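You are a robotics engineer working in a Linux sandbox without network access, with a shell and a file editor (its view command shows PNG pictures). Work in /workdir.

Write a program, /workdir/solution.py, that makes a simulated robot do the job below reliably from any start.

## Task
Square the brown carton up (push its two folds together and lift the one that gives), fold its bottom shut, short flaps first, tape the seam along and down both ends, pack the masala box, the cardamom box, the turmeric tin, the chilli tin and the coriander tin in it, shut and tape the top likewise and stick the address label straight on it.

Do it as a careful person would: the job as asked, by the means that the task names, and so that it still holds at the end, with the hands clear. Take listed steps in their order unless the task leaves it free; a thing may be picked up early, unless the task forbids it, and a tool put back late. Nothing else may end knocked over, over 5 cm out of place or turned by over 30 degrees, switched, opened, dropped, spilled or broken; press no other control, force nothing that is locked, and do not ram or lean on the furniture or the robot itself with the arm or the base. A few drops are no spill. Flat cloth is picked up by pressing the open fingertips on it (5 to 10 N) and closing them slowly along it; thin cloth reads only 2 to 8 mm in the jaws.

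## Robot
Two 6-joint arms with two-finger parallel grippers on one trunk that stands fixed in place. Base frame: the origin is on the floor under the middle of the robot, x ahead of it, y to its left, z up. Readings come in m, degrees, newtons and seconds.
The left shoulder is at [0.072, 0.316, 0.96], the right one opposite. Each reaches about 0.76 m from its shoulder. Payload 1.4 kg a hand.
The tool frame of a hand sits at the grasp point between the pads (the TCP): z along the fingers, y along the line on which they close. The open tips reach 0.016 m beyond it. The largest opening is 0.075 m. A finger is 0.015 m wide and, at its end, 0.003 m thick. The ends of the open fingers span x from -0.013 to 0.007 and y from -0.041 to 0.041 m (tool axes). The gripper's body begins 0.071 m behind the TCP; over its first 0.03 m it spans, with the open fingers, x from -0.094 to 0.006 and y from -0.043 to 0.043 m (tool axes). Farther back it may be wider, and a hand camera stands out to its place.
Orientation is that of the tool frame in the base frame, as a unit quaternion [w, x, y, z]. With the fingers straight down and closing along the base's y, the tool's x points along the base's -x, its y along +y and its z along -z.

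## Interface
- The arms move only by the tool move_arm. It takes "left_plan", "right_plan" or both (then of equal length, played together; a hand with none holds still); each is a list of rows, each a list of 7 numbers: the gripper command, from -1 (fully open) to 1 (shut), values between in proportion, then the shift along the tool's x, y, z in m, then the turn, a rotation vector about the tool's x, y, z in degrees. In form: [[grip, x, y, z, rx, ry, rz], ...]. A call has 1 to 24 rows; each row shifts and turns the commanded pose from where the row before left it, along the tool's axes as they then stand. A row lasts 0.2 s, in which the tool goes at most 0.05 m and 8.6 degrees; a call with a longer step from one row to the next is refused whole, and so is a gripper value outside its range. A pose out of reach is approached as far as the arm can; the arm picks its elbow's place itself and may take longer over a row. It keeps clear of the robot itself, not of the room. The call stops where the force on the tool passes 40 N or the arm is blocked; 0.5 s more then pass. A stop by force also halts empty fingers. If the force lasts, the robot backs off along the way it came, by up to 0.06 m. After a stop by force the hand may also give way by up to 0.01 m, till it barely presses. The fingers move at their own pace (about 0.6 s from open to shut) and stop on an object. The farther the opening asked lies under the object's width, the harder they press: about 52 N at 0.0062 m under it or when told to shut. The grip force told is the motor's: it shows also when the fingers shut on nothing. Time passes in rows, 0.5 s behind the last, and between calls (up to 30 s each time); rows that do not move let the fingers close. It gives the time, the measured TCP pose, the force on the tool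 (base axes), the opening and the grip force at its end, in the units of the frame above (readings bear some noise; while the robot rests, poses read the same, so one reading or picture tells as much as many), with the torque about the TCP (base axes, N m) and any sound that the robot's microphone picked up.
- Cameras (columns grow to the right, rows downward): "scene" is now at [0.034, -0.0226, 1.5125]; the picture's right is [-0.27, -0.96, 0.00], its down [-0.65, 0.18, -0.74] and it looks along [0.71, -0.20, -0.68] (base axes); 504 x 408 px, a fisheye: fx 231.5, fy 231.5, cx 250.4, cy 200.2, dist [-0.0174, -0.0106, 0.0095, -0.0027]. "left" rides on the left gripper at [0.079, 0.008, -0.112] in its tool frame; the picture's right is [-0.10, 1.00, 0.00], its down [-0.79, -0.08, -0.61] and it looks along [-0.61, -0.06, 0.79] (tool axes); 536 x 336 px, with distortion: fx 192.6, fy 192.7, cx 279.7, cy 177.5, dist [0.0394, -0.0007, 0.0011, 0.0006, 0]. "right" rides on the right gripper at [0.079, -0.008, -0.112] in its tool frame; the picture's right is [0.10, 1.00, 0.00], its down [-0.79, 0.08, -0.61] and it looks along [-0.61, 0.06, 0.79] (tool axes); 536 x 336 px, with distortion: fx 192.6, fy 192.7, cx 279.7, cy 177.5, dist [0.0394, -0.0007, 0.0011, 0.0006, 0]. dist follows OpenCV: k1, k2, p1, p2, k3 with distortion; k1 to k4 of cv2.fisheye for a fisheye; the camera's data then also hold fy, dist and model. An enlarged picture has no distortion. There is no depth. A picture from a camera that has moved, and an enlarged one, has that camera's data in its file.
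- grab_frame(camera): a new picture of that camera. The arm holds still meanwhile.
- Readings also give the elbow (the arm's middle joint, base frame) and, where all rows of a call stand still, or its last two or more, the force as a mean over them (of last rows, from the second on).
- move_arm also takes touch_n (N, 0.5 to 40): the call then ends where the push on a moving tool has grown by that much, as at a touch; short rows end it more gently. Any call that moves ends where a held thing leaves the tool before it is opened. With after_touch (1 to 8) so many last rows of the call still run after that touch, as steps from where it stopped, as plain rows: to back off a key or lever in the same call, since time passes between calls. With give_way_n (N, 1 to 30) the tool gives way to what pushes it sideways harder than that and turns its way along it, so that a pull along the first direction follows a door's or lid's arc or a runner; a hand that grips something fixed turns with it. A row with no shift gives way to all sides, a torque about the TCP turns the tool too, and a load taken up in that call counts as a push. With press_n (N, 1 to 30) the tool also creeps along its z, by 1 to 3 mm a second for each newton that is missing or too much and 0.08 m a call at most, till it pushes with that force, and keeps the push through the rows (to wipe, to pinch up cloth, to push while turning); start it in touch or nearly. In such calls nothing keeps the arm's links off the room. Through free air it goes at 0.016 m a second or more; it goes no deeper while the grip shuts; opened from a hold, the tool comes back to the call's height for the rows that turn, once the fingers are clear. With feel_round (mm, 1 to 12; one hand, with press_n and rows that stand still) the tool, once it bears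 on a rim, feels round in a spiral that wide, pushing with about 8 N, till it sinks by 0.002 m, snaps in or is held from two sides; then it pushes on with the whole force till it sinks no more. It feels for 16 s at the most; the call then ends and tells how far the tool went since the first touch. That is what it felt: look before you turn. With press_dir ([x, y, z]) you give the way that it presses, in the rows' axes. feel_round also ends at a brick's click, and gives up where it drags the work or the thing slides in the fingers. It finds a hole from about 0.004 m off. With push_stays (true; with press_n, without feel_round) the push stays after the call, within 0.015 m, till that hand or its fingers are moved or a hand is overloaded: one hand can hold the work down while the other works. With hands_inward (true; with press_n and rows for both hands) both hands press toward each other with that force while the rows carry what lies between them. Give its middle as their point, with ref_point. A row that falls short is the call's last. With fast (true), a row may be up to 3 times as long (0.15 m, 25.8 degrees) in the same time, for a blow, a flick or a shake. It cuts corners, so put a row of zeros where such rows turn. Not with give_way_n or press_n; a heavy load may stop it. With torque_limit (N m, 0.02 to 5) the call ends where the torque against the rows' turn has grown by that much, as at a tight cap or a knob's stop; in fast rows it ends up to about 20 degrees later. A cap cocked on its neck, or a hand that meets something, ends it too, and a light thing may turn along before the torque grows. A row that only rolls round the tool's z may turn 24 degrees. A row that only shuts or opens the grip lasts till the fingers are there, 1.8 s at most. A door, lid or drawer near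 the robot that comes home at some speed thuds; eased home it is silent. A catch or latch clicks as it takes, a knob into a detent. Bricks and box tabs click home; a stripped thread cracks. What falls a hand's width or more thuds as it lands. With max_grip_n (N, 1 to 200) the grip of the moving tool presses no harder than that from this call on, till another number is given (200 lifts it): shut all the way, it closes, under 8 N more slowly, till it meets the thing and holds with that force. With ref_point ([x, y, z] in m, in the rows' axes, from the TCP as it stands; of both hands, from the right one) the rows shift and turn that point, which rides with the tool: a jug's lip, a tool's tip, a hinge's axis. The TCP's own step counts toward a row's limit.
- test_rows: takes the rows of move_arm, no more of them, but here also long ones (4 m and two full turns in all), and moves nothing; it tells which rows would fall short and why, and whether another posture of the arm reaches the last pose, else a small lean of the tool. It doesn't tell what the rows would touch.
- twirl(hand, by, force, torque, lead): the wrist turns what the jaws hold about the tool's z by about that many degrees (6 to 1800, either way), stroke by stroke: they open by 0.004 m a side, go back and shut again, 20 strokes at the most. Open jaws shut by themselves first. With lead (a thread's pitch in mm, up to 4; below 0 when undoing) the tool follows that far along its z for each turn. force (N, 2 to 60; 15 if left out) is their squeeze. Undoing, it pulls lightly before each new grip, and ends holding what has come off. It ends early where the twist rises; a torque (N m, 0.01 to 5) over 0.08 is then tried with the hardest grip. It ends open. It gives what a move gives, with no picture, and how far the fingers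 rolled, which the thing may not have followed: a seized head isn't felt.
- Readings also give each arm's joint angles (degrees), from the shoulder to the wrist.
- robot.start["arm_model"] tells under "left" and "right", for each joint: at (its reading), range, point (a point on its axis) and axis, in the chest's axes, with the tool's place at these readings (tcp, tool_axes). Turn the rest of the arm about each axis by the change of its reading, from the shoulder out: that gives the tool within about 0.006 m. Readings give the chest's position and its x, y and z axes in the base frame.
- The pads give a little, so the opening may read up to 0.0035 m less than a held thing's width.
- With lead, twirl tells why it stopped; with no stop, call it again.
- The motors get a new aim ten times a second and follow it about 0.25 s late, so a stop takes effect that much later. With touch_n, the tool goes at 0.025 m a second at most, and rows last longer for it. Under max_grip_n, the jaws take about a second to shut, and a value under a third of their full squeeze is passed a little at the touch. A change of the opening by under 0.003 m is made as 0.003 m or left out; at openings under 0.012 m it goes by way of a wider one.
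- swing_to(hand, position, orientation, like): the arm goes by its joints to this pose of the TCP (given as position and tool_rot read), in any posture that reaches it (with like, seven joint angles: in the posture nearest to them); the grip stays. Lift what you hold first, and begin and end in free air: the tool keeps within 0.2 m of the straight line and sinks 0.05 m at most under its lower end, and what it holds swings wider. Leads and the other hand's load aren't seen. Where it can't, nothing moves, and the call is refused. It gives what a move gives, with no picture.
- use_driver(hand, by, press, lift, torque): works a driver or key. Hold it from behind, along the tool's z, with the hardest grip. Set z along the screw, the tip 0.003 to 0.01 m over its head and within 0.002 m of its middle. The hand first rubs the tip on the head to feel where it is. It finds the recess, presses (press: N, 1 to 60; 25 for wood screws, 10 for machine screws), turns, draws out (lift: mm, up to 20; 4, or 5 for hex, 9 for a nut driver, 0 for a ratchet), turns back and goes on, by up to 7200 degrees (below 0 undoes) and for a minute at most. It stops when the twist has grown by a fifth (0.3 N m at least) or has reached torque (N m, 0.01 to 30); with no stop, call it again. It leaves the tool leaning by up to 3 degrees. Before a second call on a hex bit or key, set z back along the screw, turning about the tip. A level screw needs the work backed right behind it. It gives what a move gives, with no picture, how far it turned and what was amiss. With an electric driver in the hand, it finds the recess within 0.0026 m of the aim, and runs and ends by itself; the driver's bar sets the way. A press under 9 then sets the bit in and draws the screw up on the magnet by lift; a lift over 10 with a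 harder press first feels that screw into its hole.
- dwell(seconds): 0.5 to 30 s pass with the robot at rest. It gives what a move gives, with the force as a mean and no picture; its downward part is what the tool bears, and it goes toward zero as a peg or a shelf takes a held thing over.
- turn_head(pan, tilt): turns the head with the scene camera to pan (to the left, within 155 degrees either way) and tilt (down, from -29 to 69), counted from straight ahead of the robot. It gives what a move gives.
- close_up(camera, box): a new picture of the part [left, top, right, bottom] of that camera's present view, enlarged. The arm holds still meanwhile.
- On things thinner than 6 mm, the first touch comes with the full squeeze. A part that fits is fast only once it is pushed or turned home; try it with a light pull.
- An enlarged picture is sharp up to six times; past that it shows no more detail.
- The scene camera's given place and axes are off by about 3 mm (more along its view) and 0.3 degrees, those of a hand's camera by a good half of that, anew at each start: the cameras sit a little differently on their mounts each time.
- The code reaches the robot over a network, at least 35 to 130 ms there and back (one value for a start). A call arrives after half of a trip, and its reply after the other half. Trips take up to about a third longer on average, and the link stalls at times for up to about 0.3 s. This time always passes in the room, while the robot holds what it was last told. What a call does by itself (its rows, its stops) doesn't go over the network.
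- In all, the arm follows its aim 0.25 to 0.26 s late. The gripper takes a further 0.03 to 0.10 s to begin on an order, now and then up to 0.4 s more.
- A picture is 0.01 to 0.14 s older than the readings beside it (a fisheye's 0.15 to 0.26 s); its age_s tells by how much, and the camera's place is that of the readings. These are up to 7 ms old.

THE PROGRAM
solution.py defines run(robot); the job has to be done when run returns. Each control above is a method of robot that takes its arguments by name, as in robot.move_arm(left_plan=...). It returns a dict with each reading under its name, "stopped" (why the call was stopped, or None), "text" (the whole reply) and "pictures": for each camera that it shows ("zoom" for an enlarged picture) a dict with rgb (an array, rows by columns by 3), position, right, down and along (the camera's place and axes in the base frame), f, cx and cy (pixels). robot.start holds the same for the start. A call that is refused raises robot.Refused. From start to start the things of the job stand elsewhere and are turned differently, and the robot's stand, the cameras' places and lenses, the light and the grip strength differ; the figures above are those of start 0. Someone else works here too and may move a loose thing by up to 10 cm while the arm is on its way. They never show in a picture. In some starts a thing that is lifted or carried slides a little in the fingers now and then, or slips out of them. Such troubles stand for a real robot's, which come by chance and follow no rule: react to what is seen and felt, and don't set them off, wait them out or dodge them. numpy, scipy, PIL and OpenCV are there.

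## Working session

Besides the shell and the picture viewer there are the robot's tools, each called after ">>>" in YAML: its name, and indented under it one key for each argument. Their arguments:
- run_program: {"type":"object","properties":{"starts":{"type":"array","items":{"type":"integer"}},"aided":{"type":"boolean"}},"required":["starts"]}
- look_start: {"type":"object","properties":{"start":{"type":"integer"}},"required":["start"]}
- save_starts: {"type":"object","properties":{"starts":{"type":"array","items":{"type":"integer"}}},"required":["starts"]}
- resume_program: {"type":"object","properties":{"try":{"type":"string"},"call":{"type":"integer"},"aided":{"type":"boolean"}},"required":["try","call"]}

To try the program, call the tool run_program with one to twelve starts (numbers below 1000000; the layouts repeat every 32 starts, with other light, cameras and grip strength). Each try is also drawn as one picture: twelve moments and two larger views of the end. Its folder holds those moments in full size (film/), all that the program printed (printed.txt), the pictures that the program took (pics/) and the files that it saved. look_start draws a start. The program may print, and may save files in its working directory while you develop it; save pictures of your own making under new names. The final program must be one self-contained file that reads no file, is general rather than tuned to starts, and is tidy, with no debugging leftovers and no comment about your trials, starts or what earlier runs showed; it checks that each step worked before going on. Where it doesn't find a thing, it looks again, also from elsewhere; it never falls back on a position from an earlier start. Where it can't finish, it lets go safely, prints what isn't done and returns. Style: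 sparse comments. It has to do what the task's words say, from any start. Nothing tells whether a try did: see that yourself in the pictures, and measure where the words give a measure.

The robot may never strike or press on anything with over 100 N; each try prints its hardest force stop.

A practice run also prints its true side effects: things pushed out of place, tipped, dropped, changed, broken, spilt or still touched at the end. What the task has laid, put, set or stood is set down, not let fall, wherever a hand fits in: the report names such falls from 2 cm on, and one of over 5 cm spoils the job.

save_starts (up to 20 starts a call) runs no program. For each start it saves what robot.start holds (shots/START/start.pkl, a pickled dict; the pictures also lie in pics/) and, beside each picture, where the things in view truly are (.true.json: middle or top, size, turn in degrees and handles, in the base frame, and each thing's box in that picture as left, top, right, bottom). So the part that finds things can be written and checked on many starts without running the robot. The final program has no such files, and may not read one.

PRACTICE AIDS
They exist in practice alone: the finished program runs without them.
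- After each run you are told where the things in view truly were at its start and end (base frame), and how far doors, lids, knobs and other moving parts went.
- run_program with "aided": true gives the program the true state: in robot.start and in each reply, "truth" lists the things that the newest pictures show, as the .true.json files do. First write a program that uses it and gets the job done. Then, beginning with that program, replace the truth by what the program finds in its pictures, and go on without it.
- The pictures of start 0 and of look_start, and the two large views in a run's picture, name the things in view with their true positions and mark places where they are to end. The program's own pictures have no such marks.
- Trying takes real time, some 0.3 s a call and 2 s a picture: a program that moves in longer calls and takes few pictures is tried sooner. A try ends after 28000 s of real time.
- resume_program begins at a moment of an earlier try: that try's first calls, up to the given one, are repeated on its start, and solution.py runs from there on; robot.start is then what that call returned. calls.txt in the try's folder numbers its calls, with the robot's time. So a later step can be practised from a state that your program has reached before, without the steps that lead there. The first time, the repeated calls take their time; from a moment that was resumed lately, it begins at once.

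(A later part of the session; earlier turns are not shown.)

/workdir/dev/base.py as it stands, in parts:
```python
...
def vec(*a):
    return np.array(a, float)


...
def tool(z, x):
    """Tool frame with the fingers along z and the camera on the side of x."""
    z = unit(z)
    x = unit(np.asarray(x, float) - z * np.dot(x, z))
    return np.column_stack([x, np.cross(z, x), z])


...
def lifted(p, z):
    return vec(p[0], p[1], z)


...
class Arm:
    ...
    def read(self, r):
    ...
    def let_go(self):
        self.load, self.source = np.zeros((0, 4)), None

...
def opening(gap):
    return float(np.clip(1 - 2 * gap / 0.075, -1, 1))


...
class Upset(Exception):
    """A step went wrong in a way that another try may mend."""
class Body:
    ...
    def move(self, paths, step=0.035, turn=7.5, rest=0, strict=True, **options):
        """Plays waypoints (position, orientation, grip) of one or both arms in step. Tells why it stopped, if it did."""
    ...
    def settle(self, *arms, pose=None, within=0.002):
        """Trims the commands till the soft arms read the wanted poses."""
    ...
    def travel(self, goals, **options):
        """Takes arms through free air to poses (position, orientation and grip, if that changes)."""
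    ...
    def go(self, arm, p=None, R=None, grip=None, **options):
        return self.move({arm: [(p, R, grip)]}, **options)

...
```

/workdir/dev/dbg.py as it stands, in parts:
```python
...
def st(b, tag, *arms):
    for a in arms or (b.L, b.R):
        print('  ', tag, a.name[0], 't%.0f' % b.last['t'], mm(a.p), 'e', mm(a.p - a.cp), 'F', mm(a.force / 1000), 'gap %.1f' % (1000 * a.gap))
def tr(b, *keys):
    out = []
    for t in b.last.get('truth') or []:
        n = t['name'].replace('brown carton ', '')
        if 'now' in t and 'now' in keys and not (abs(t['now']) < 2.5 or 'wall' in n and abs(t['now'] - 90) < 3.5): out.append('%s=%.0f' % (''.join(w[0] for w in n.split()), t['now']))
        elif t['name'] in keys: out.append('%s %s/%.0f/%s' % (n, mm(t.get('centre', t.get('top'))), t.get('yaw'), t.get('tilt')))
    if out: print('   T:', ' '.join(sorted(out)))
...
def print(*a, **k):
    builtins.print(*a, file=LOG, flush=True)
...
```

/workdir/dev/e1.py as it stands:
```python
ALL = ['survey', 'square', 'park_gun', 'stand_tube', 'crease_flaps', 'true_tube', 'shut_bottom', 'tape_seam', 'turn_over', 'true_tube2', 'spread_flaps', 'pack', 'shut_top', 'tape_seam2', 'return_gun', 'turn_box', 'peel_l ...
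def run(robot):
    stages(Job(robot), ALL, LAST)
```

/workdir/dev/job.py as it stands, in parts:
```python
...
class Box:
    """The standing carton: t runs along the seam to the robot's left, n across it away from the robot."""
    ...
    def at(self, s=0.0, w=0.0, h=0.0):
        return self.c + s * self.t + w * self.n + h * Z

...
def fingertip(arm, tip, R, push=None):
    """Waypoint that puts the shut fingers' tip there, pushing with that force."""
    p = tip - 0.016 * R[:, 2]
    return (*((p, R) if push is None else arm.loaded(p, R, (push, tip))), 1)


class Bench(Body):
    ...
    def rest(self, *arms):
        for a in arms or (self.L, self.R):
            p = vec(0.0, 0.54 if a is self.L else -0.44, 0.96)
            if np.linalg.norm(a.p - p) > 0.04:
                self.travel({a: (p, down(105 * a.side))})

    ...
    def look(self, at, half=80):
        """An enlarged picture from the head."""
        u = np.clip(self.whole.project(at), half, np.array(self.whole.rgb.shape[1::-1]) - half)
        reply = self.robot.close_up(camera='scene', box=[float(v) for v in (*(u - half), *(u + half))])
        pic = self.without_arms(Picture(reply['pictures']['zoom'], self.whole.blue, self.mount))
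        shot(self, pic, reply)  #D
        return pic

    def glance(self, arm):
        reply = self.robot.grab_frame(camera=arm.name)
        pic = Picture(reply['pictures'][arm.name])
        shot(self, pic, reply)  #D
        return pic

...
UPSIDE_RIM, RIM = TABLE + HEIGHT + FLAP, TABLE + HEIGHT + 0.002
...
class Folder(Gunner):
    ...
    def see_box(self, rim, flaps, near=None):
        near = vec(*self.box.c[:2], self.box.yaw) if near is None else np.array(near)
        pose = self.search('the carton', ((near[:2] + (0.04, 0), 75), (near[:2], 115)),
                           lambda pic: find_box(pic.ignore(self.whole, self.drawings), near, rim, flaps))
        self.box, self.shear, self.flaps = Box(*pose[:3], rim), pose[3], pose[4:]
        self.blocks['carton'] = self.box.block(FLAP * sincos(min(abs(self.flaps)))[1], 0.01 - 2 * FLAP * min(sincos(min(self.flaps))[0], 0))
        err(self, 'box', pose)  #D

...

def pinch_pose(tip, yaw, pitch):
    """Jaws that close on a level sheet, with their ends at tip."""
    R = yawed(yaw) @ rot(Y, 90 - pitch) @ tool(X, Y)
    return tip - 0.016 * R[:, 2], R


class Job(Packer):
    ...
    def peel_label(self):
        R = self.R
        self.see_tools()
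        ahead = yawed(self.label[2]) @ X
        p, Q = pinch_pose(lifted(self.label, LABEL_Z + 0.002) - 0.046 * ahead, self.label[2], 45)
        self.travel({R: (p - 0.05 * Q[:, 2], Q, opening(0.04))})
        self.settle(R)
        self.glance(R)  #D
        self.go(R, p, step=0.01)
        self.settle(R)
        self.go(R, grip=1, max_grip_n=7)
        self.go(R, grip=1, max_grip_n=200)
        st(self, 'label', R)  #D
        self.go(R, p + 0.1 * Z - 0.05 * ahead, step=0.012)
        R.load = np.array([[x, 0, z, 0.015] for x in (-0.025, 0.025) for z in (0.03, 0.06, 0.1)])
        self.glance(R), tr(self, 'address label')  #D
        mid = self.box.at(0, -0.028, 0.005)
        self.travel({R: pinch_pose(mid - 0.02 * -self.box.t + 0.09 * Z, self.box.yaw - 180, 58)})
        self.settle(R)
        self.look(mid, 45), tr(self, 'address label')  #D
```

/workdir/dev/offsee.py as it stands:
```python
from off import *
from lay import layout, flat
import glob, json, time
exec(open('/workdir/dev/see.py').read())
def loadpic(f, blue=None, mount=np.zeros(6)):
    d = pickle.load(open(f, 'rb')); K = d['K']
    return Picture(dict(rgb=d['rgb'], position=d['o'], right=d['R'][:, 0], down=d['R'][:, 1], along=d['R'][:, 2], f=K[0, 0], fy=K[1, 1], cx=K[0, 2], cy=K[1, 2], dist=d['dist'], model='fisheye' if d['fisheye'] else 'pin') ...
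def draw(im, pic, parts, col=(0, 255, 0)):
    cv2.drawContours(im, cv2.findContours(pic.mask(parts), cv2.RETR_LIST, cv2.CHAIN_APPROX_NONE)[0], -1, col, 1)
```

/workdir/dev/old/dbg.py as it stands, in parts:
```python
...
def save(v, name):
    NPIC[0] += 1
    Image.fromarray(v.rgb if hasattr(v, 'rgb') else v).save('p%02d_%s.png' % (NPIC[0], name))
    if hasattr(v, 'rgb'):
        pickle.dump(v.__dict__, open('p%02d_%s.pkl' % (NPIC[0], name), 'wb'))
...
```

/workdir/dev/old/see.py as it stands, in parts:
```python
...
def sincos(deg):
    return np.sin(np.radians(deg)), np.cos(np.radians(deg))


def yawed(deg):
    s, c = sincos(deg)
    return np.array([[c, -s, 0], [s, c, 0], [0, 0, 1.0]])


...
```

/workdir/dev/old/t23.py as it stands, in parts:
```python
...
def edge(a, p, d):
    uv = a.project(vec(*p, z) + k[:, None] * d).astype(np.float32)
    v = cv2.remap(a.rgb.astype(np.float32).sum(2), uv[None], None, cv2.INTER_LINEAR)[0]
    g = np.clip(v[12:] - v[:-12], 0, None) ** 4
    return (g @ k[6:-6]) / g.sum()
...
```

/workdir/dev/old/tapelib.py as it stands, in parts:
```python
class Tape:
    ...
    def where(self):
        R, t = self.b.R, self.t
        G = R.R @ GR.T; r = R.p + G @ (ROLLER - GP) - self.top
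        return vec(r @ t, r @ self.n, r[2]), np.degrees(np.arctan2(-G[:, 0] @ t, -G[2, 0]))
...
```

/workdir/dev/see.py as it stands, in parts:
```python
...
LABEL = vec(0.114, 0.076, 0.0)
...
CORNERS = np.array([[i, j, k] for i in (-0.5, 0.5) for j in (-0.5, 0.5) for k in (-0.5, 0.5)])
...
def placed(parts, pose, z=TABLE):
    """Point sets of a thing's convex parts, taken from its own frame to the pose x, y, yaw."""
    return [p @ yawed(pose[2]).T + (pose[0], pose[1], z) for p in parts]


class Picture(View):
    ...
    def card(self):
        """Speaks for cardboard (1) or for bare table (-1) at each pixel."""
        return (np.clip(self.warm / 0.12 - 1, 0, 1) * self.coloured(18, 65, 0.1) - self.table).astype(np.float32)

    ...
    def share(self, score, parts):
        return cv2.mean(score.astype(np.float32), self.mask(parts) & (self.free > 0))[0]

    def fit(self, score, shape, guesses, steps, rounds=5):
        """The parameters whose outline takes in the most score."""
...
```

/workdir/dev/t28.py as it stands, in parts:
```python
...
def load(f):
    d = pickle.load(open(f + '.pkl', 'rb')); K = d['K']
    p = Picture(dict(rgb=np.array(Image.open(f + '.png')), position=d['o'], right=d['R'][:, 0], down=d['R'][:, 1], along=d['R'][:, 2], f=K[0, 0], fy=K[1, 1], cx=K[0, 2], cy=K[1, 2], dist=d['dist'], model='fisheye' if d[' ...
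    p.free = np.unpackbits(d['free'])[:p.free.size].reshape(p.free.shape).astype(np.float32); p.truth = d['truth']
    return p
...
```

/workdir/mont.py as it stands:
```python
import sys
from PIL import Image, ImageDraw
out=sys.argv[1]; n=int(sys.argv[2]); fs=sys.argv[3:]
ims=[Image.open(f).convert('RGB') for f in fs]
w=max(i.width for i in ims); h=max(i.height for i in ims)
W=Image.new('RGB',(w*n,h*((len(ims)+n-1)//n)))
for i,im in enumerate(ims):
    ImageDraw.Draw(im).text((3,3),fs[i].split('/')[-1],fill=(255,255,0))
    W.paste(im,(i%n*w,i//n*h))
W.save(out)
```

View /tmp/m.png

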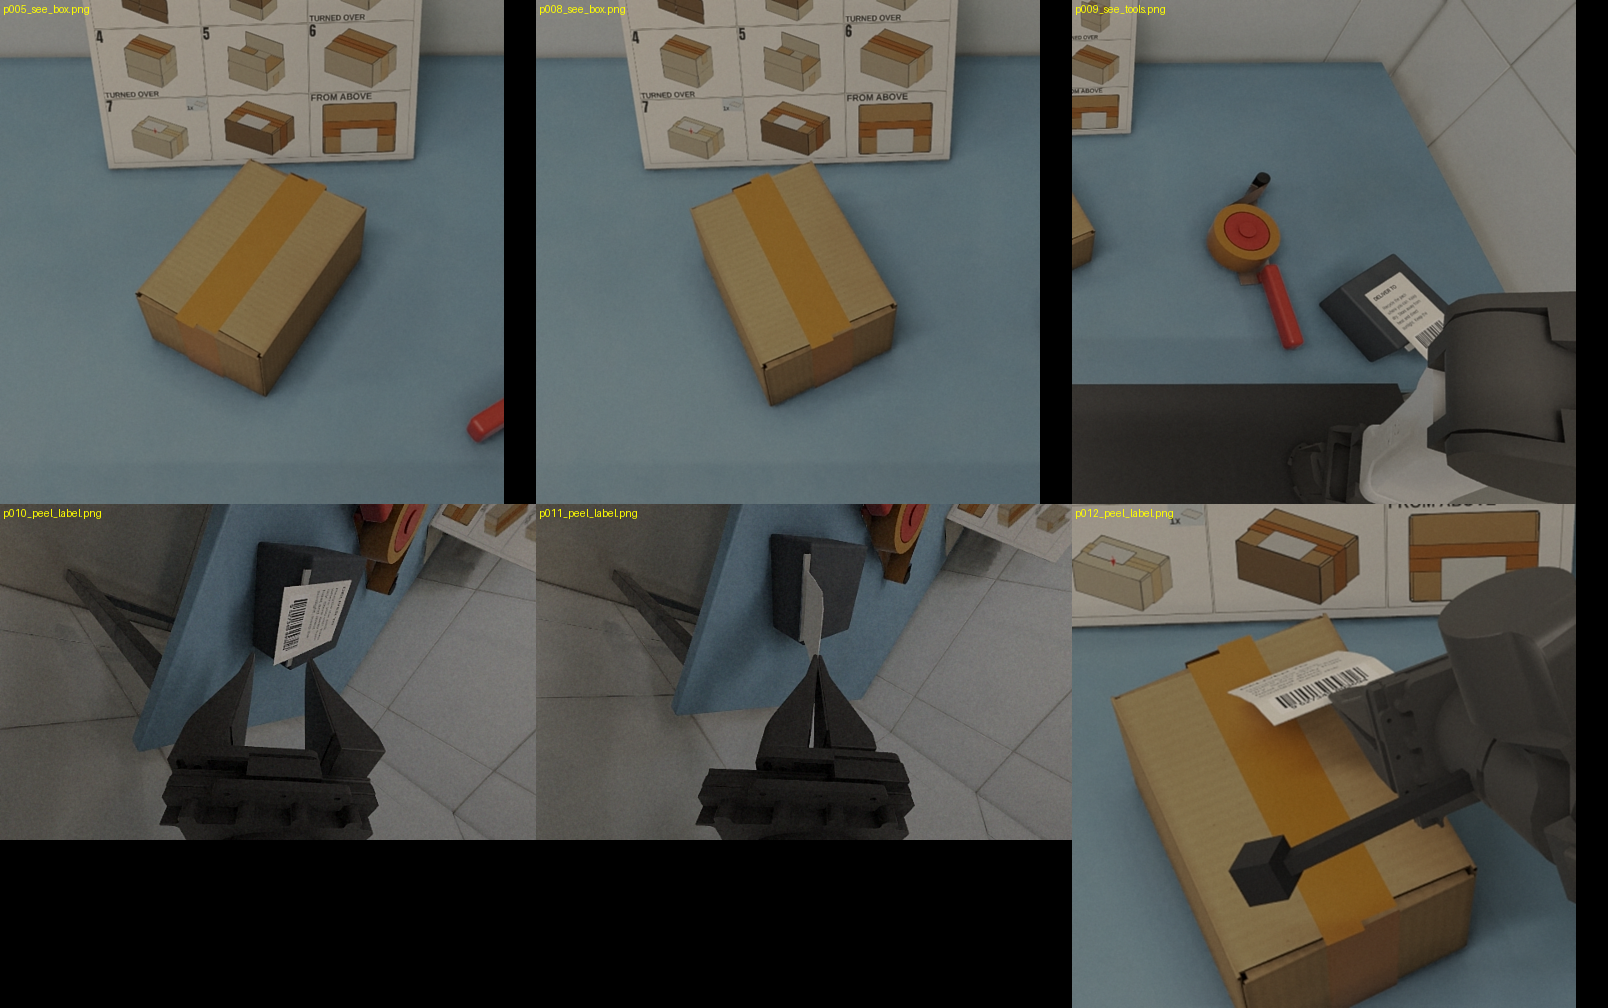

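View /workdir/runs/084_start56/film.png

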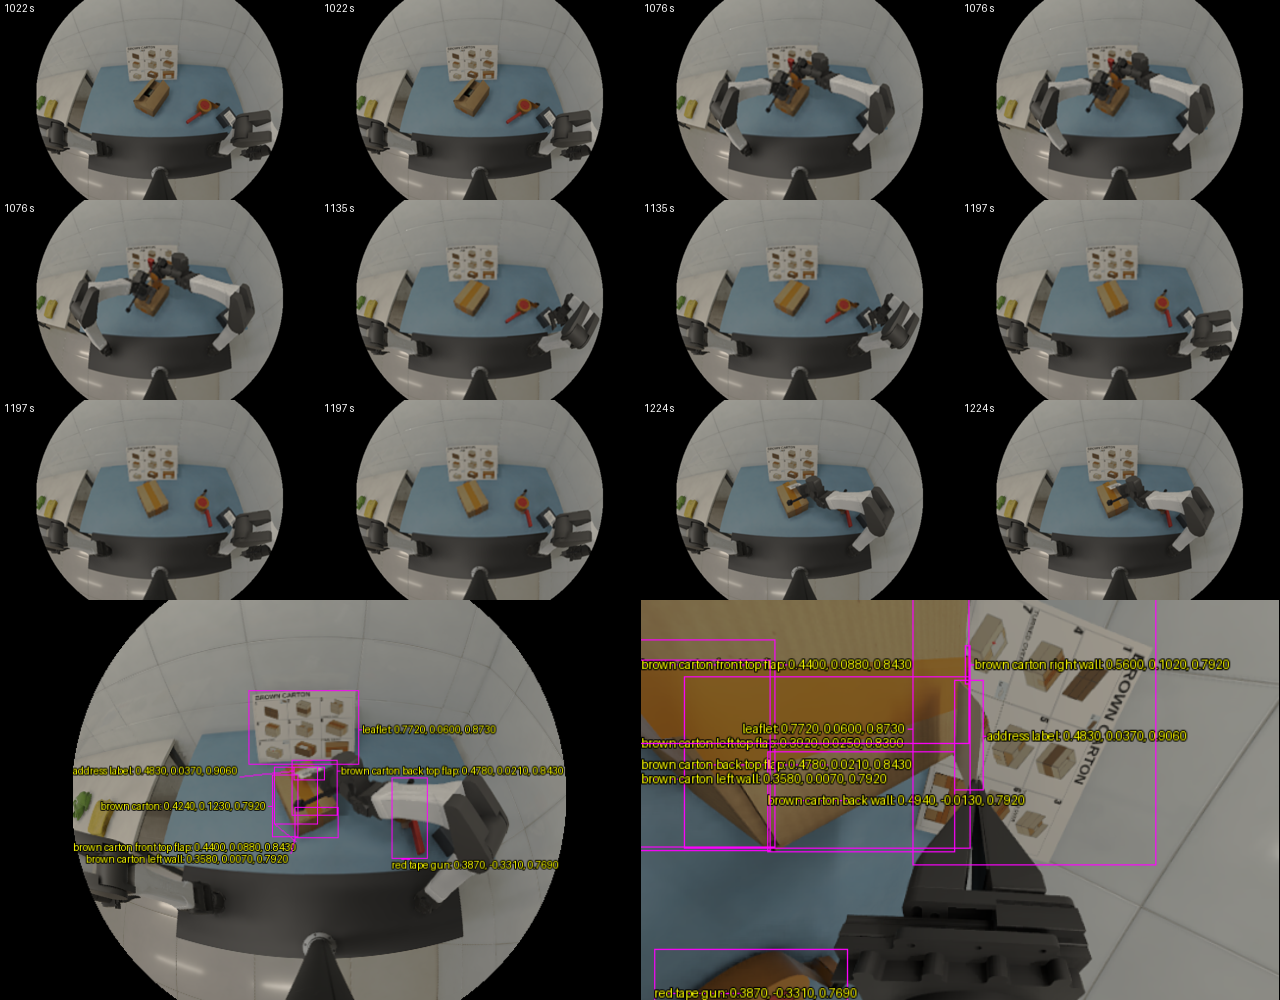

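```bash
cd /workdir; ./lg 084 | head -50; ./lg 078 | grep -n -i 'roll\|snap\|rip' | head -40; ls dev/old | tail -40
```

```text
#### /workdir/runs/084_start56
resumed after shut_top 0.0038
gun hover (([1., 1., 0.]), (-0.3))
 gun r t1038 333,-277,769 e 1,0,2 F -1,0,2 gap 21.8
sight 0,5,1 0.4 err 0,7,2 true -59,-155,-11
 pin l t1057 404,92,863 e 10,-5,12 F -4,2,22 gap 74.2
seen box 465,52 149,0,90,90,90,90 err 2,-2 -0.4 90
raised [0. 0.]
roll -150,-30 0 at -150,5,-26 F -1,0,-2 err 3,6,0 true -148,4,-27 
roll -150,-50 0 at -151,2,-47 F -1,2,-2 err 4,8,0 true -149,3,-48 
roll -124,-50 0 9 at -112,2,-57 F -13,4,-4 err -13,4,1 true -128,-1,-57 rip
 [t=1066.8] heard: snap, rip
roll -124,-30 0 9 -1 at -113,5,-39 F -10,1,-8 err -13,3,0 true -128,1,-41 snap, rip
roll -124,-10 0 1 -1 at -123,2,-12 F 0,-1,-5 err -2,6,-2 true -127,2,-15 rip
roll -103,17 10 at -103,0,16 F -2,4,-4 err 2,6,-1 true -103,0,14 
roll -103,12 12 0.3 7 at -101,-2,11 F -2,3,5 err -2,8,4 true -104,0,13 rip
roll -50,12 15 1 7 at -52,1,12 F -3,3,5 err -2,7,4 true -56,2,14 rip
 pin l t1087 494,120,850 e -3,-24,31 F 1,2,20 gap 39.9
roll 20,12 30 1 7 at 27,1,12 F -1,4,5 err 0,7,4 true 25,4,14 rip, rip, rip
roll 80,12 50 1 7 at 85,-2,11 F -2,-3,5 err -1,4,5 true 83,-2,14 rip, rip
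roll 95,12 54 1 7 at 99,-4,12 F -1,-1,5 err 0,5,3 true 97,-3,12 rip
roll 132,-8 54 0 2 at 136,-7,-16 F -1,-1,-1 err 1,6,0 true 135,-5,-19 
roll 124,-10 54 -7 2 at 118,-8,-14 F 6,-3,-2 err 5,7,-2 true 122,-6,-19 rip
 [t=1101.9] heard: rip, snap, rip
roll 124,-50 54 -7 3 at 119,-7,-59 F 6,-1,-2 err 5,7,-3 true 122,-4,-66 rip, snap, rip
 [t=1106.9] heard: snap
roll 124,-50 39 -1.5 at 122,7,-44 F 3,5,-6 err 5,6,-2 true 125,8,-50 snap
roll 145,50 10 at 144,10,54 F 0,-2,-7 err 4,8,-2 true 146,13,49 
 laid r t1129 336,-269,769 e 0,-1,3 F 0,0,2 gap 21.8
seen box 466,52 149,0,90,90,90,90 err 2,-1 -0.4 90
raised [0. 0.01]
taped [0.29 0.29 0.29 0.29 0.3 0.3 0.3 ]
== tape_seam2 @543 t=1140 cpu=5
gun hover (([4., 0., 0.]), (-0.4))
 gun r t1148 318,-236,764 e 1,0,-2 F -1,1,2 gap 21.8
 laid r t1156 303,-352,768 e 0,-1,3 F 1,-1,-1 gap 21.8
== return_gun @559 t=1166 cpu=6
seen box 458,55 205,0,90,90,90,90 err 2,1 0.0 90
== turn_box @570 t=1198 cpu=6
 label r t1211 220,-552,837 e 3,1,9 F -7,-5,9 gap 2.6
 T: address label 207,-558,869/-60/54
 T: address label 483,38,906/-65/44
== peel_label @586 t=1224 cpu=7
10:roll -155,10 0 at -159,6,9 F -5,4,-1 err 2,6,-3 true -152,12,6
12:roll -150,-50 0 at -151,4,-52 F -7,5,-3 err 2,6,-3 true -148,3,-54
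13: [t=540.6] heard: rip
14:roll -124,-50 0 7 at -113,-4,-49 F -11,3,-2 err -10,3,-1 true -123,-8,-49
15: [t=542.0] heard: rip
16:roll -124,-30 0 7 -1 at -123,1,-28 F -9,0,-8 err -9,4,-2 true -122,-2,-29
17: [t=544.4] heard: rip
18:roll -124,-10 0 0 -1 at -131,6,-7 F 0,-2,-6 err -2,5,-2 true -122,3,-8
19:roll -103,20 10 at -99,2,21 F -3,4,-2 err 0,5,-1 true -88,-1,20
20: [t=548.9] heard: rip
21:roll -103,12 12 0.3 7 at -94,-5,11 F -2,3,6 err -2,6,3 true -86,-6,14
22: [t=551.1] heard: rip
23:roll -50,12 15 1 7 at -48,-1,12 F -2,3,5 err -3,6,4 true -40,-2,14
26: [t=563.4] heard: rip, rip, rip
27:roll 20,12 30 1 7 at 30,2,11 F -1,3,4 err 0,5,4 true 41,5,14
28: [t=566.8] heard: rip, rip
29:roll 80,12 50 1 7 at 89,-1,11 F -1,-2,5 err 2,5,4 true 102,2,14
30:roll 91,12 54 1 7 at 98,-1,12 F -1,0,4 err 0,4,3 true 110,0,14
31:roll 130,-6 54 at 134,0,0 F 0,0,-2 err 3,5,1 true 148,2,-1
32:roll 124,-6 54 -7 at 107,-15,9 F 7,3,0 err 6,7,0 true 125,-10,6
33: [t=574.5] heard: rip
34:roll 124,-50 54 -7 1 at 111,-4,-38 F 5,1,-1 err 4,5,-3 true 127,-1,-42
35:roll 124,-50 54 -1.5 at 116,-1,-41 F -2,-4,-4 err 1,5,-1 true 129,2,-44
36:roll 124,-50 49 -1.5 at 116,4,-41 F 0,2,-7 err 2,5,-2 true 130,7,-46
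37:roll 124,-50 44 -1.5 at 116,5,-39 F 2,5,-4 err 2,5,-2 true 130,8,-43
38:roll 124,-50 39 -1.5 at 116,5,-39 F 2,4,-5 err 3,6,-3 true 131,10,-44
39:roll 124,-50 34 -1.5 at 116,6,-38 F 1,3,-4 err 3,6,-1 true 131,10,-42
40:roll 124,-50 29 -1.5 at 118,7,-39 F 2,4,-4 err 2,5,-1 true 132,10,-42
41:roll 124,-50 24 -1.5 at 120,7,-37 F 2,5,-3 err 4,6,-3 true 135,11,-42
42: [t=584.4] heard: snap
43:roll 124,-50 19 -1.5 at 122,7,-36 F 1,5,-3 err 4,8,-2 true 138,13,-40
44:roll 145,50 10 at 145,3,58 F 1,-1,-7 err 5,6,-3 true 162,8,53
e28.py
e29.py
e3.py
e30.py
e31.py
e32.py
e33.py
e34.py
e4.py
e5.py
e6.py
e7.py
e8.py
e9.py
flaplib.py
gunlib.py
job.py
kin.py
ov.py
see.py
sq.py
t1.py
t10.py
t11.py
t12.py
t13.py
t2.py
t20.py
t21.py
t22.py
t23.py
t3.py
t4.py
t5.py
t6.py
t7.py
t8.py
t9.py
tapelib.py
truthsee.py
```

```bash
cd /workdir/dev; cat t28.py | head -40; cat offjob.py; cat old/e31.py; python3 - <<'E'
import pickle
d=pickle.load(open('/workdir/runs/084_start56/p012_peel_label.pkl','rb'))
for t in d['truth']:
    if 'label' in t['name']: print(t)
d=pickle.load(open('/workdir/runs/084_start56/p009_see_tools.pkl','rb'))
for t in d['truth']:
    if 'label' in t['name']: print(t)
E
grep -i label /workdir/runs/084_start56/printed.txt | head
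```

```text
from offjob import *
from PIL import Image
def load(f):
    d = pickle.load(open(f + '.pkl', 'rb')); K = d['K']
    p = Picture(dict(rgb=np.array(Image.open(f + '.png')), position=d['o'], right=d['R'][:, 0], down=d['R'][:, 1], along=d['R'][:, 2], f=K[0, 0], fy=K[1, 1], cx=K[0, 2], cy=K[1, 2], dist=d['dist'], model='fisheye' if d['fisheye'] else 'pin'), d['blue'])
    p.free = np.unpackbits(d['free'])[:p.free.size].reshape(p.free.shape).astype(np.float32); p.truth = d['truth']
    return p
if __name__ == '__main__':
  ims = []
  for f in sorted(glob.glob('/workdir/runs/068*/p*_see_box.png')):
    whole = load(f.rsplit('/', 1)[0] + '/p001_stages'); pic = load(f[:-4])
    x, low, high = find_table(whole)[3]
    m = whole.mask([CORNERS * (0.12, high - low, 0.3) + (x + 0.06, (low + high) / 2, TABLE + 0.15)]) & (whole.card() > 0.1)
    m[whole.on_plane(np.stack(np.meshgrid(np.arange(504), np.arange(408)), -1), TABLE)[..., 0] < x] = 0
    pic.ignore(whole, cv2.dilate(m, np.ones((3, 3), np.uint8)))
    t0 = time.time(); pose = find_box(pic, vec(*BENCH), UPSIDE_RIM, (0, 0, 0, 0)); print(f, pose, time.time() - t0)
    im = (pic.rgb * (0.5 + 0.5 * pic.free[..., None])).astype(np.uint8)
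    if pose is not None: draw(im, pic, box_shape(pose, UPSIDE_RIM))
    ims.append(im)
  Image.fromarray(np.hstack(ims)).save('/tmp/a.png')
from offsee import *
exec(open('/workdir/dev/job.py').read())
def job(f):
    m = pickle.load(open(f, 'rb'))
    class Rb: start = S
    b = (globals().get('Job') or Folder)(Rb); b.__dict__.update({k: v for k, v in m[2].items() if k != 'whole'})
    if 'box' in m[2]: b.box = Box(*m[2]['box'])
    b.L.q = b.L.chain.ik(vec(0, 0.54, 0.96), down(105))[0]; b.R.q = b.R.chain.ik(vec(0, -0.44, 0.96), down(-105))[0]
    return b
def rooms(b, a, p, Rm, gap):
    q, m = a.chain.ik(p, Rm); c, r = a.balls(q, gap)
    out = {n: min((float((d := outside(c[0], *k) - r).min().round(3)), int(d.argmin()) - len(r)) for k in ks) for n, ks in b.blocks.items()}
    return round(float(m)), {n: v for n, v in out.items() if v[0] < 0.025}
def run(robot):
    b = Body(robot); L, R = b.L, b.R
    mid, ahead = b.memo['mid'], b.memo['ahead']; left = np.cross(Z, ahead)
    box = true_box(b, True); truthblocks(b); b.blocks['carton'] = box.block(0.01, 0.01)
    def at(a, h): return pinch_pose(mid + a * ahead + h * Z, ahead, 58)
    for a, h in ((-0.005, 0.088), (-0.008, 0.07), (-0.024, 0.05), (-0.034, 0.03), (-0.04, 0.007)):
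        b.move({R: [at(a, h)]}, step=0.008); st(b, 'lay', R); peek(b, mid, 45, 'lay', 'address label')
    RL = tool(-Z - 0.6 * left, -ahead)
    def press(a, F, h=0.0):
        tip = mid + a * ahead + h * Z; return (*L.loaded(tip - 0.016 * RL[:, 2], RL, (-F * Z, tip)), 1)
    b.travel({L: press(0.03, 0, 0.04)}); b.settle(L)
    b.move({L: [press(0.03, 6)]}, step=0.008, rest=1); st(b, 'press', L); peek(b, mid, 45, 'press', 'address label')
    b.move({L: [press(0.045, 6), press(0.005, 6)]}, step=0.008, rest=1); st(b, 'press', L); tr(b, 'address label')
    b.go(R, R.cp + 0.006 * Z, grip=opening(0.015)); st(b, 'open', R); peek(b, mid, 45, 'open', 'address label'); save(b.frame('right'), 'open')
    b.go(R, R.cp - 0.04 * ahead, step=0.006); st(b, 'back', R); peek(b, mid, 45, 'back', 'address label')
    b.go(R, R.cp - 0.03 * ahead + 0.05 * Z); b.travel({R: (vec(0.3, -0.28, 0.98), down(), -1)}); peek(b, mid, 45, 'away', 'address label')
    b.move({L: [press(-0.052, 6)]}, step=0.008, rest=1); st(b, 'press', L)
    b.move({L: [press(-0.052, 0, 0.04)]}); b.travel({L: (vec(0.3, 0.3, 0.98), down(), 1)}); peek(b, mid, 45, 'done', 'address label'); b.go(L)
{'name': 'address label', 'centre': [0.483, 0.038, 0.906], 'size': [0.076, 0.114, 0.0], 'yaw': -65.0, 'tilt': 44, 'foot_top_z': [0.869, 0.943]}
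{'name': 'address label', 'centre': [0.268, -0.523, 0.815], 'size': [0.076, 0.114, 0.0], 'yaw': -61.0, 'tilt': 0, 'foot_top_z': [0.814, 0.816]}
{'name': 'label feeder', 'centre': [0.291, -0.51, 0.777], 'size': [0.12, 0.118, 0.075], 'yaw': -61.0, 'tilt': 0, 'foot_top_z': [0.74, 0.815]}
```

```bash
cd /workdir; python3 -c "
from PIL import Image
a=Image.open('runs/084_start56/p012_peel_label.png').resize((1008,1008),Image.LANCZOS); a.save('/tmp/m.png')"
```

```text
(no output)
```

View /tmp/m.png

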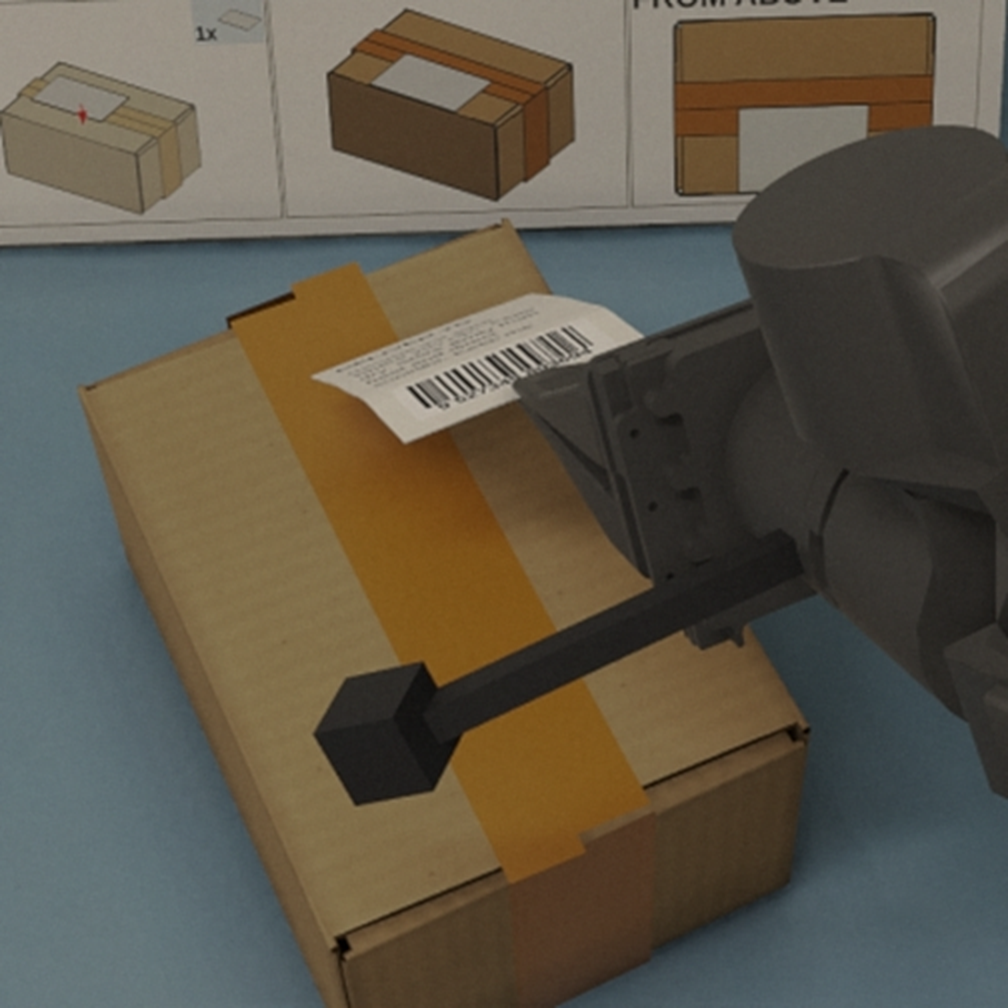

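```bash
cd /workdir/dev; cat >> see.py <<'E'


def label_shape(edge, yaw, slope, droop):
    """The label leads off from the middle of its held edge at that slope, and bends down by droop."""
    s, c = sincos(slope + droop * (1 - np.linspace(0.93, 0.07, 7) ** 3))
    spine = np.vstack([np.zeros(3), np.cumsum(np.c_[c, 0 * c, -s], 0) * LABEL[0] / 7])
    return placed([np.array([p + k * LABEL[1] * Y for p in pair for k in (-0.5, 0.5)]) for pair in zip(spine, spine[1:])], (*edge[:2], yaw), edge[2])


def paper(pic):
    """Speaks for the printed label or for the carton at each pixel."""
    white = cv2.morphologyEx(((pic.val > 0.42) & (pic.sat < 0.24)).astype(np.uint8), cv2.MORPH_CLOSE, np.ones((7, 7), np.uint8))
    return np.where(white, 1, -np.abs(pic.card()))


def find_held_label(pic, edge, yaw):
    """The middle of the held edge, and the yaw."""
    score = paper(pic)

    def shape(x):
        return label_shape(edge + (*x[:2], 0), yaw + x[2], *x[3:])

    x = pic.fit(score, shape, [(a, b, 0, 22, 35) for a in (-0.012, 0, 0.012) for b in (-0.012, 0, 0.012)], (0.004, 0.004, 3, 6, 8))
    print('held label', x.round(3), pic.share(score, shape(x)))  #D
    return vec(*(edge[:2] + x[:2]), yaw + x[2]) if pic.share(score, shape(x)) > 0.5 else None
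E
cat > t36.py <<'E'
from t28 import *
pic = load('/workdir/runs/084_start56/p012_peel_label'); pic.free[:] = 1
box = Box(0.458, 0.055, 205, RIM); mid = box.at(0, -0.028, 0.005); ahead = -box.t
p, Q = pinch_pose(mid - 0.02 * ahead + 0.09 * Z, 25, 58); edge = p + 0.005 * Q[:, 2]
score = paper(pic)
def shape(x): return label_shape(edge + (*x[:2], 0), 25 + x[2], *x[3:])
x = pic.fit(score, shape, [(a, b, 0, 22, 35) for a in (-0.012, 0, 0.012) for b in (-0.012, 0, 0.012)], (0.004, 0.004, 3, 6, 8))
print(x, pic.share(score, shape(x)), edge); P = np.vstack(shape(x)); print((P.max(0) + P.min(0)) / 2, P[:, 2].min())
im = pic.rgb.copy(); draw(im, pic, shape(x))
Image.fromarray(np.hstack([im, np.repeat(((score + 1) * 127).astype(np.uint8)[..., None], 3, 2)])).resize((1512, 756)).save('/tmp/m.png')
E
python3 t36.py
```

```text
[-0.003  0.001  1.725 11.8   35.   ] 0.7843584147176956 [0.443 0.017 0.944]
[0.48  0.038 0.909] 0.8744081549088093
```

View /tmp/m.png

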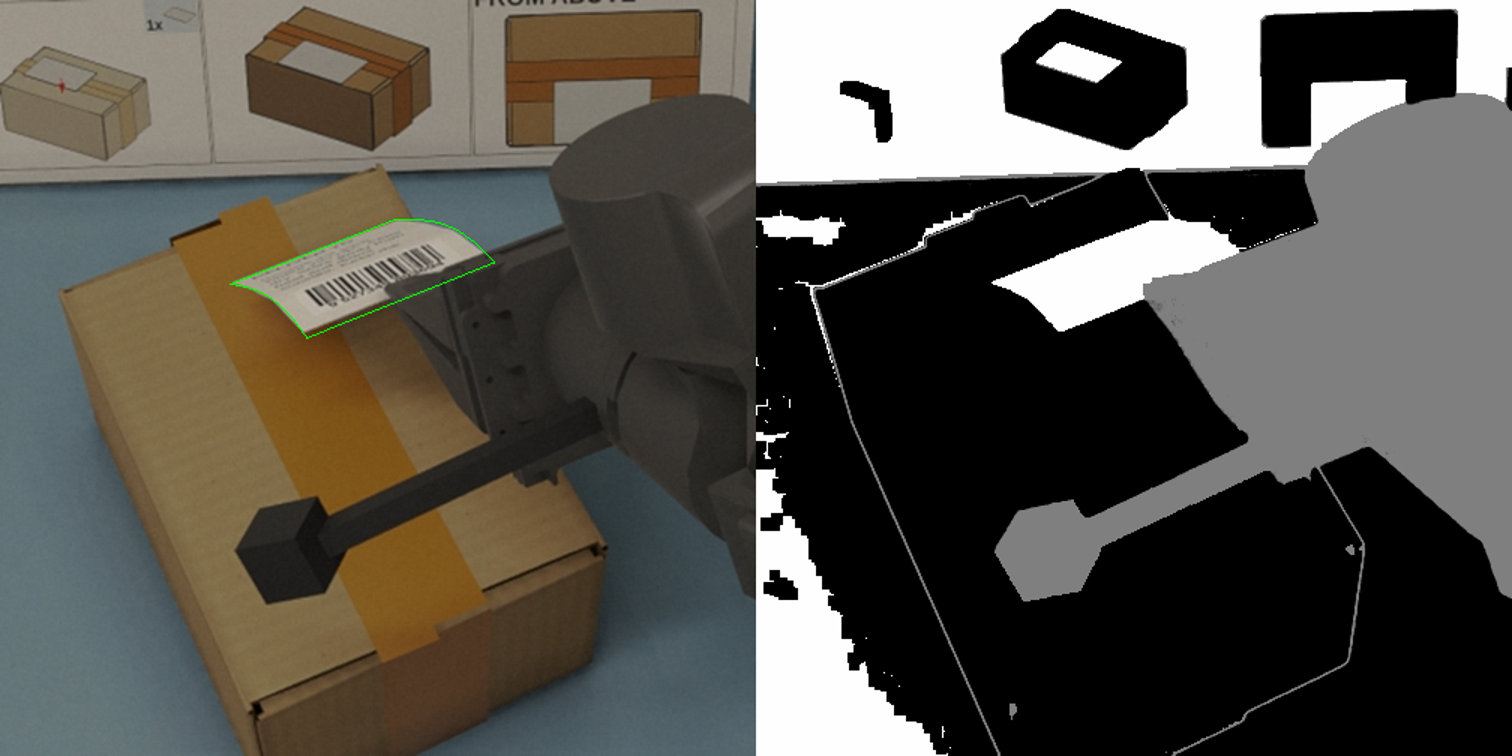

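```bash
cd /workdir/dev; python3 - <<'E'
s=open('see.py').read()
s=s.replace("((pic.val > 0.42) & (pic.sat < 0.24)).astype(np.uint8), cv2.MORPH_CLOSE","((pic.val > 0.42) & (pic.sat < 0.24) & (pic.table < 0.1)).astype(np.uint8), cv2.MORPH_CLOSE")
s=s.replace("[(a, b, 0, 22, 35) for a","[(a, b, 0, 16, 35) for a")
s+='''

def find_stuck_label(pic, near, z):
    score = paper(pic)
    guesses = [near + (x, y, a) for x in (-0.03, 0, 0.03) for y in (-0.03, 0, 0.03) for a in (-15, 0, 15)]
    pose = pic.fit(score, lambda x: placed([CORNERS * LABEL], x, z), guesses, (0.008, 0.008, 4))
    return pose, pic.share(score, placed([CORNERS * LABEL], pose, z))
'''
open('see.py','w').write(s)
s=open('job.py').read()
i=s.index("        self.glance(R), tr(self, 'address label')  #D")
s=s[:i]+'''        self.glance(R), tr(self, 'address label')  #D

    def label_hold(self, ahead, h):
        return pinch_pose(self.box.at(-ahead, ASIDE, h), self.box.yaw - 180, 58)

    def aim_label(self):
        """Steers the hanging label over its place, by sight."""
        R, box = self.R, self.box
        p, Q = self.label_hold(-0.02, 0.092)
        self.travel({R: (p, Q)})
        self.settle(R)
        edge = p + 0.005 * Q[:, 2]
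        for _ in range(4):
            pic = self.look(box.at(0, ASIDE, 0.05), 45)
            pic.free[:] = 1
            seen = find_held_label(pic, edge, box.yaw - 180)
            tr(self, 'address label')  #D
            if seen is None:
                raise Upset('the label is not in the hand')
            off, turned = lifted(seen - edge, 0), seen[2] - box.yaw + 180
            if np.linalg.norm(off) < 0.004 and abs(turned) < 1.5:
                return
            R.trim, R.twist = R.trim - off, yawed(-turned) @ R.twist
            self.go(R, rest=1)

    def dab(self, at, force, gap=0.0):
        """The left fingertips press on the top."""
        Q = tool(-Z - 0.6 * self.box.n, self.box.n)
        return (*fingertip(self.L, at, Q, -force * Z)[:2], opening(gap))

    def lay_label(self):
        L, R, box = self.L, self.R, self.box
        self.aim_label()
        for k, w in enumerate(((-0.02, 0.075), (-0.021, 0.062), (-0.03, 0.048), (-0.039, 0.035), (-0.044, 0.024))):
            self.move({R: [self.label_hold(*w)]}, step=0.008, rest=1)
            st(self, 'lay', R), self.look(box.at(0, ASIDE, 0.03), 45), tr(self, 'address label')  #D
        self.travel({L: self.dab(box.at(-0.028, ASIDE, 0.045), 0, 0.03)})
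        self.settle(L)
        self.move({L: [self.dab(box.at(-0.028, ASIDE, 0.002), 8, 0.03)]}, step=0.008, rest=1)
        st(self, 'dab'), self.look(box.at(0, ASIDE, 0.03), 45), tr(self, 'address label')  #D
        R.let_go()
        self.go(R, R.cp + 0.006 * Z, grip=opening(0.015))
        self.go(R, R.cp + 0.04 * box.t, step=0.006)
        st(self, 'back', R), self.look(box.at(0, ASIDE, 0.03), 45), tr(self, 'address label')  #D
        self.go(R, R.cp + 0.03 * box.t + 0.05 * Z)
        self.rest(R)
        self.move({L: [self.dab(box.at(-0.028, ASIDE, 0.04), 0, 0.03)]}, step=0.015)
        self.look(box.at(0, ASIDE, 0.03), 45), tr(self, 'address label')  #D
        self.move({L: [self.dab(box.at(0.03, ASIDE, 0.04), 0, 0.03), self.dab(box.at(0.03, ASIDE, 0.002), 8, 0.03)]}, step=0.012, rest=1)
        st(self, 'dab', L)  #D
        self.move({L: [self.dab(box.at(0.03, ASIDE, 0.05), 0, 0.03)]}, step=0.015)
        self.rest()
        self.see_box(RIM, (90, 90, 90, 90))
        print(find_stuck_label(self.picture, vec(*self.box.at(0, ASIDE)[:2], self.box.yaw), RIM + 0.003), self.box.at(0, ASIDE)), tr(self, 'address label')  #D

    def inspect(self):  #D
        L, box = self.L, self.box  #D
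        for at, Q in ((box.at(-0.17, 0.09, -0.02), tool(-Z - 0.5 * box.n, -box.t)), (box.at(0, 0.10, 0.02), tool(-Z - 1.2 * box.n, -Z))):  #D
            self.travel({L: (at, Q, -1)}), self.glance(L)  #D
        self.rest()  #D
'''
s=s.replace('''def pinch_pose(tip''','''ASIDE = -0.028


def pinch_pose(tip''')
open('job.py','w').write(s)
s=open('e1.py').read()
s=s.replace("'peel_label']","'peel_label', 'lay_label', 'inspect']")
open('e1.py','w').write(s)
E
./upto inspect
```

```text
(no output)
```

>>> resume_program:
  try: "084_start56"
  call: 586
  aided: true

```text
start 56: the program ran to its end; ended at 1288 s after 42 calls; force stops 0; side effects: none; picture: runs/085_start56/film.png
truly, at the start (base frame, m): masala box middle [0.337, 0.451, 0.758], turned 41.0 degrees; brown carton inside top [0.366, 0.141, 0.818], turned -104.0 degrees; cardamom box middle [0.614, 0.327, 0.758], turned -95.0 degrees; turmeric tin middle [0.431, 0.306, 0.76], turned -154.0 degrees; chilli tin middle [0.251, 0.238, 0.76], turned -153.0 degrees; coriander tin middle [0.609, 0.196, 0.76], turned 167.0 degrees; address label middle [0.268, -0.523, 0.815], turned -61.0 degrees; brown carton back bottom flap middle [0.287, 0.006, 0.751], turned to 0.0 degrees (shut 90.0, open 0.0); brown carton back wall middle [0.373, -0.016, 0.751], turned to 178.0 degrees (shut 90.0, open 0.0); brown carton left bottom flap middle [0.336, 0.184, 0.748], turned to 0.0 degrees (shut 90.0, open 0.0); brown carton front bottom flap middle [0.323, 0.151, 0.742], turned to 0.0 degrees (shut 90.0, open 0.0); brown carton back top flap middle [0.459, -0.037, 0.751], turned to 0.0 degrees (shut 90.0, open 0.0); brown carton left wall middle [0.418, 0.164, 0.748], turned to 2.0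 degrees (shut 90.0, open 0.0); brown carton front top flap middle [0.496, 0.108, 0.742], turned to 0.0 degrees (shut 90.0, open 0.0); brown carton left top flap middle [0.5, 0.143, 0.748], turned to 0.0 degrees (shut 90.0, open 0.0); red tape gun middle [0.388, -0.331, 0.769], turned 2.0 degrees
truly, at the end (base frame, m): brown carton middle [0.425, 0.124, 0.792], turned 25.0 degrees; masala box middle [0.527, 0.039, 0.765], turned 30.0 degrees; address label middle [0.478, 0.015, 0.87], turned -64.0 degrees; brown carton right top flap middle [0.528, 0.087, 0.84], turned to 88.8 degrees (shut 90.0, open 0.0); brown carton right bottom flap middle [0.528, 0.087, 0.745], turned to 89.7 degrees (shut 90.0, open 0.0); brown carton front top flap middle [0.438, 0.097, 0.866], turned to 52.9 degrees (shut 90.0, open 0.0); brown carton back top flap middle [0.484, 0.016, 0.866], turned to 53.0 degrees (shut 90.0, open 0.0); leaflet middle [0.772, 0.06, 0.873], turned -88.0 degrees; brown carton back bottom flap middle [0.481, 0.023, 0.742], turned to 90.0 degrees (shut 90.0, open 0.0); brown carton back wall middle [0.497, -0.012, 0.792], turned to 92.5 degrees (shut 90.0, open 0.0); brown carton left top flap middle [0.394, 0.026, 0.84], turned to 88.8 degrees (shut 90.0, open 0.0); brown carton left wall middle [0.36, 0.008, 0.792], turned to 87.5 degrees (shut 90.0, open 0.0); label feeder middle [0.291, -0.51, 0.777], turned -61.0 degrees
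truly, parts that move: brown carton back bottom flap turns from 90 (shut) to 0 (open) degrees: 0 at the start, 0 to 90 on the way, 90 at the end; brown carton back wall turns from 90 (shut) to 0 (open) degrees: 178 at the start, 92.5 to 178 on the way, 92.5 at the end; brown carton left bottom flap turns from 90 (shut) to 0 (open) degrees: 0 at the start, 0 to 89.7 on the way, 89.7 at the end; brown carton front bottom flap turns from 90 (shut) to 0 (open) degrees: 0 at the start, 0 to 0 on the way, 0 at the end; brown carton back top flap turns from 90 (shut) to 0 (open) degrees: 0 at the start, 0 to 90.4 on the way, 53 at the end; brown carton left wall turns from 90 (shut) to 0 (open) degrees: 2 at the start, 2 to 87.5 on the way, 87.5 at the end; brown carton front top flap turns from 90 (shut) to 0 (open) degrees: 0 at the start, 0 to 90.3 on the way, 52.9 at the end; brown carton left top flap turns from 90 (shut) to 0 (open) degrees: 0 at the start, 0 to 90 on the way, 88.8 at the end
FAILED inspect left hand out of reach, approached as far as the arm can
```

```bash
cd /workdir; ./lg 085; ls runs/085_start56/*.png; python3 mont.py /tmp/m.png 4 $(ls runs/085_start56/p*.png)
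```

```text
#### /workdir/runs/085_start56
resumed after peel_label 0.0029
held label [ 0.001 0.003 1.612 3.963 27. ] 0.9087147058121244
 T: address label 492,40,916/-63/25
held label [-0.005 0.001 -0.019 1.6 27. ] 0.891211280942378
 T: address label 492,37,915/-64/22
held label [-0.002 0. -0.656 2.125 27. ] 0.8851045725718087
 T: address label 495,36,915/-64/23
 lay r t1229 442,10,924 e 3,-5,-2 F -1,0,3 gap 0.0
 T: address label 497,37,907/-64/11
 lay r t1230 443,10,914 e 4,-5,0 F 0,0,2 gap 0.0
 T: address label 502,37,907/-64/2
 lay r t1232 436,8,903 e 5,-3,4 F 1,0,3 gap 0.0
 T: address label 497,33,897/-64/6
 lay r t1233 430,4,892 e 7,-3,6 F 2,0,4 gap 0.0
 T: address label 490,29,886/-65/7
 lay r t1235 427,3,886 e 9,-2,10 F 0,1,4 gap 0.0
 T: address label 487,28,880/-65/6
 dab l t1248 484,48,864 e 6,-12,16 F 0,1,17 gap 30.0
 dab r t1248 422,0,874 e 4,-5,-1 F 3,4,-2 gap 0.0
 T: address label 477,26,858/-64/9
 back r t1251 385,-17,875 e 3,-5,-6 F 2,1,-2 gap 15.2
 T: address label 474,24,848/-64/8
 T: address label 477,18,866/-64/31
 dab l t1264 434,24,864 e 8,-12,16 F -2,1,19 gap 29.7
seen box 462,57 205,0,90,90,90,90 err 5,2 0.4 90
(([ 0.496, 0.018, 190.65 ]), 0.41872342518162603) [0.474 0.0316 0.843 ]
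 T: address label 478,15,870/-64/37
== lay_label @623 t=1274 cpu=4
 [t=1282.1] left hand out of reach, approached as far as the arm can: row 11 (row 11: joint 6 at its end (1 is at the shoulder); short by 0.004 m and 4.0 degrees)
 [t=1287.8] left hand out of reach, approached as far as the arm can: row 5 (row 5: joint 6 at its end (1 is at the shoulder); short by 0.001 m and 4.0 degrees)
FAILED inspect left hand out of reach, approached as far as the arm can
 T: bbf=90 bc 425,124,792/25/90 btf=53 ftf=53 ltf=89 rbf=90 rtf=89
runs/085_start56/film.png
runs/085_start56/p001_aim_label.png
runs/085_start56/p002_aim_label.png
runs/085_start56/p003_aim_label.png
runs/085_start56/p004_lay_label.png
runs/085_start56/p005_lay_label.png
runs/085_start56/p006_lay_label.png
runs/085_start56/p007_lay_label.png
runs/085_start56/p008_lay_label.png
runs/085_start56/p009_lay_label.png
runs/085_start56/p010_lay_label.png
runs/085_start56/p011_lay_label.png
runs/085_start56/p012_see_box.png
runs/085_start56/p013_stages.png
```

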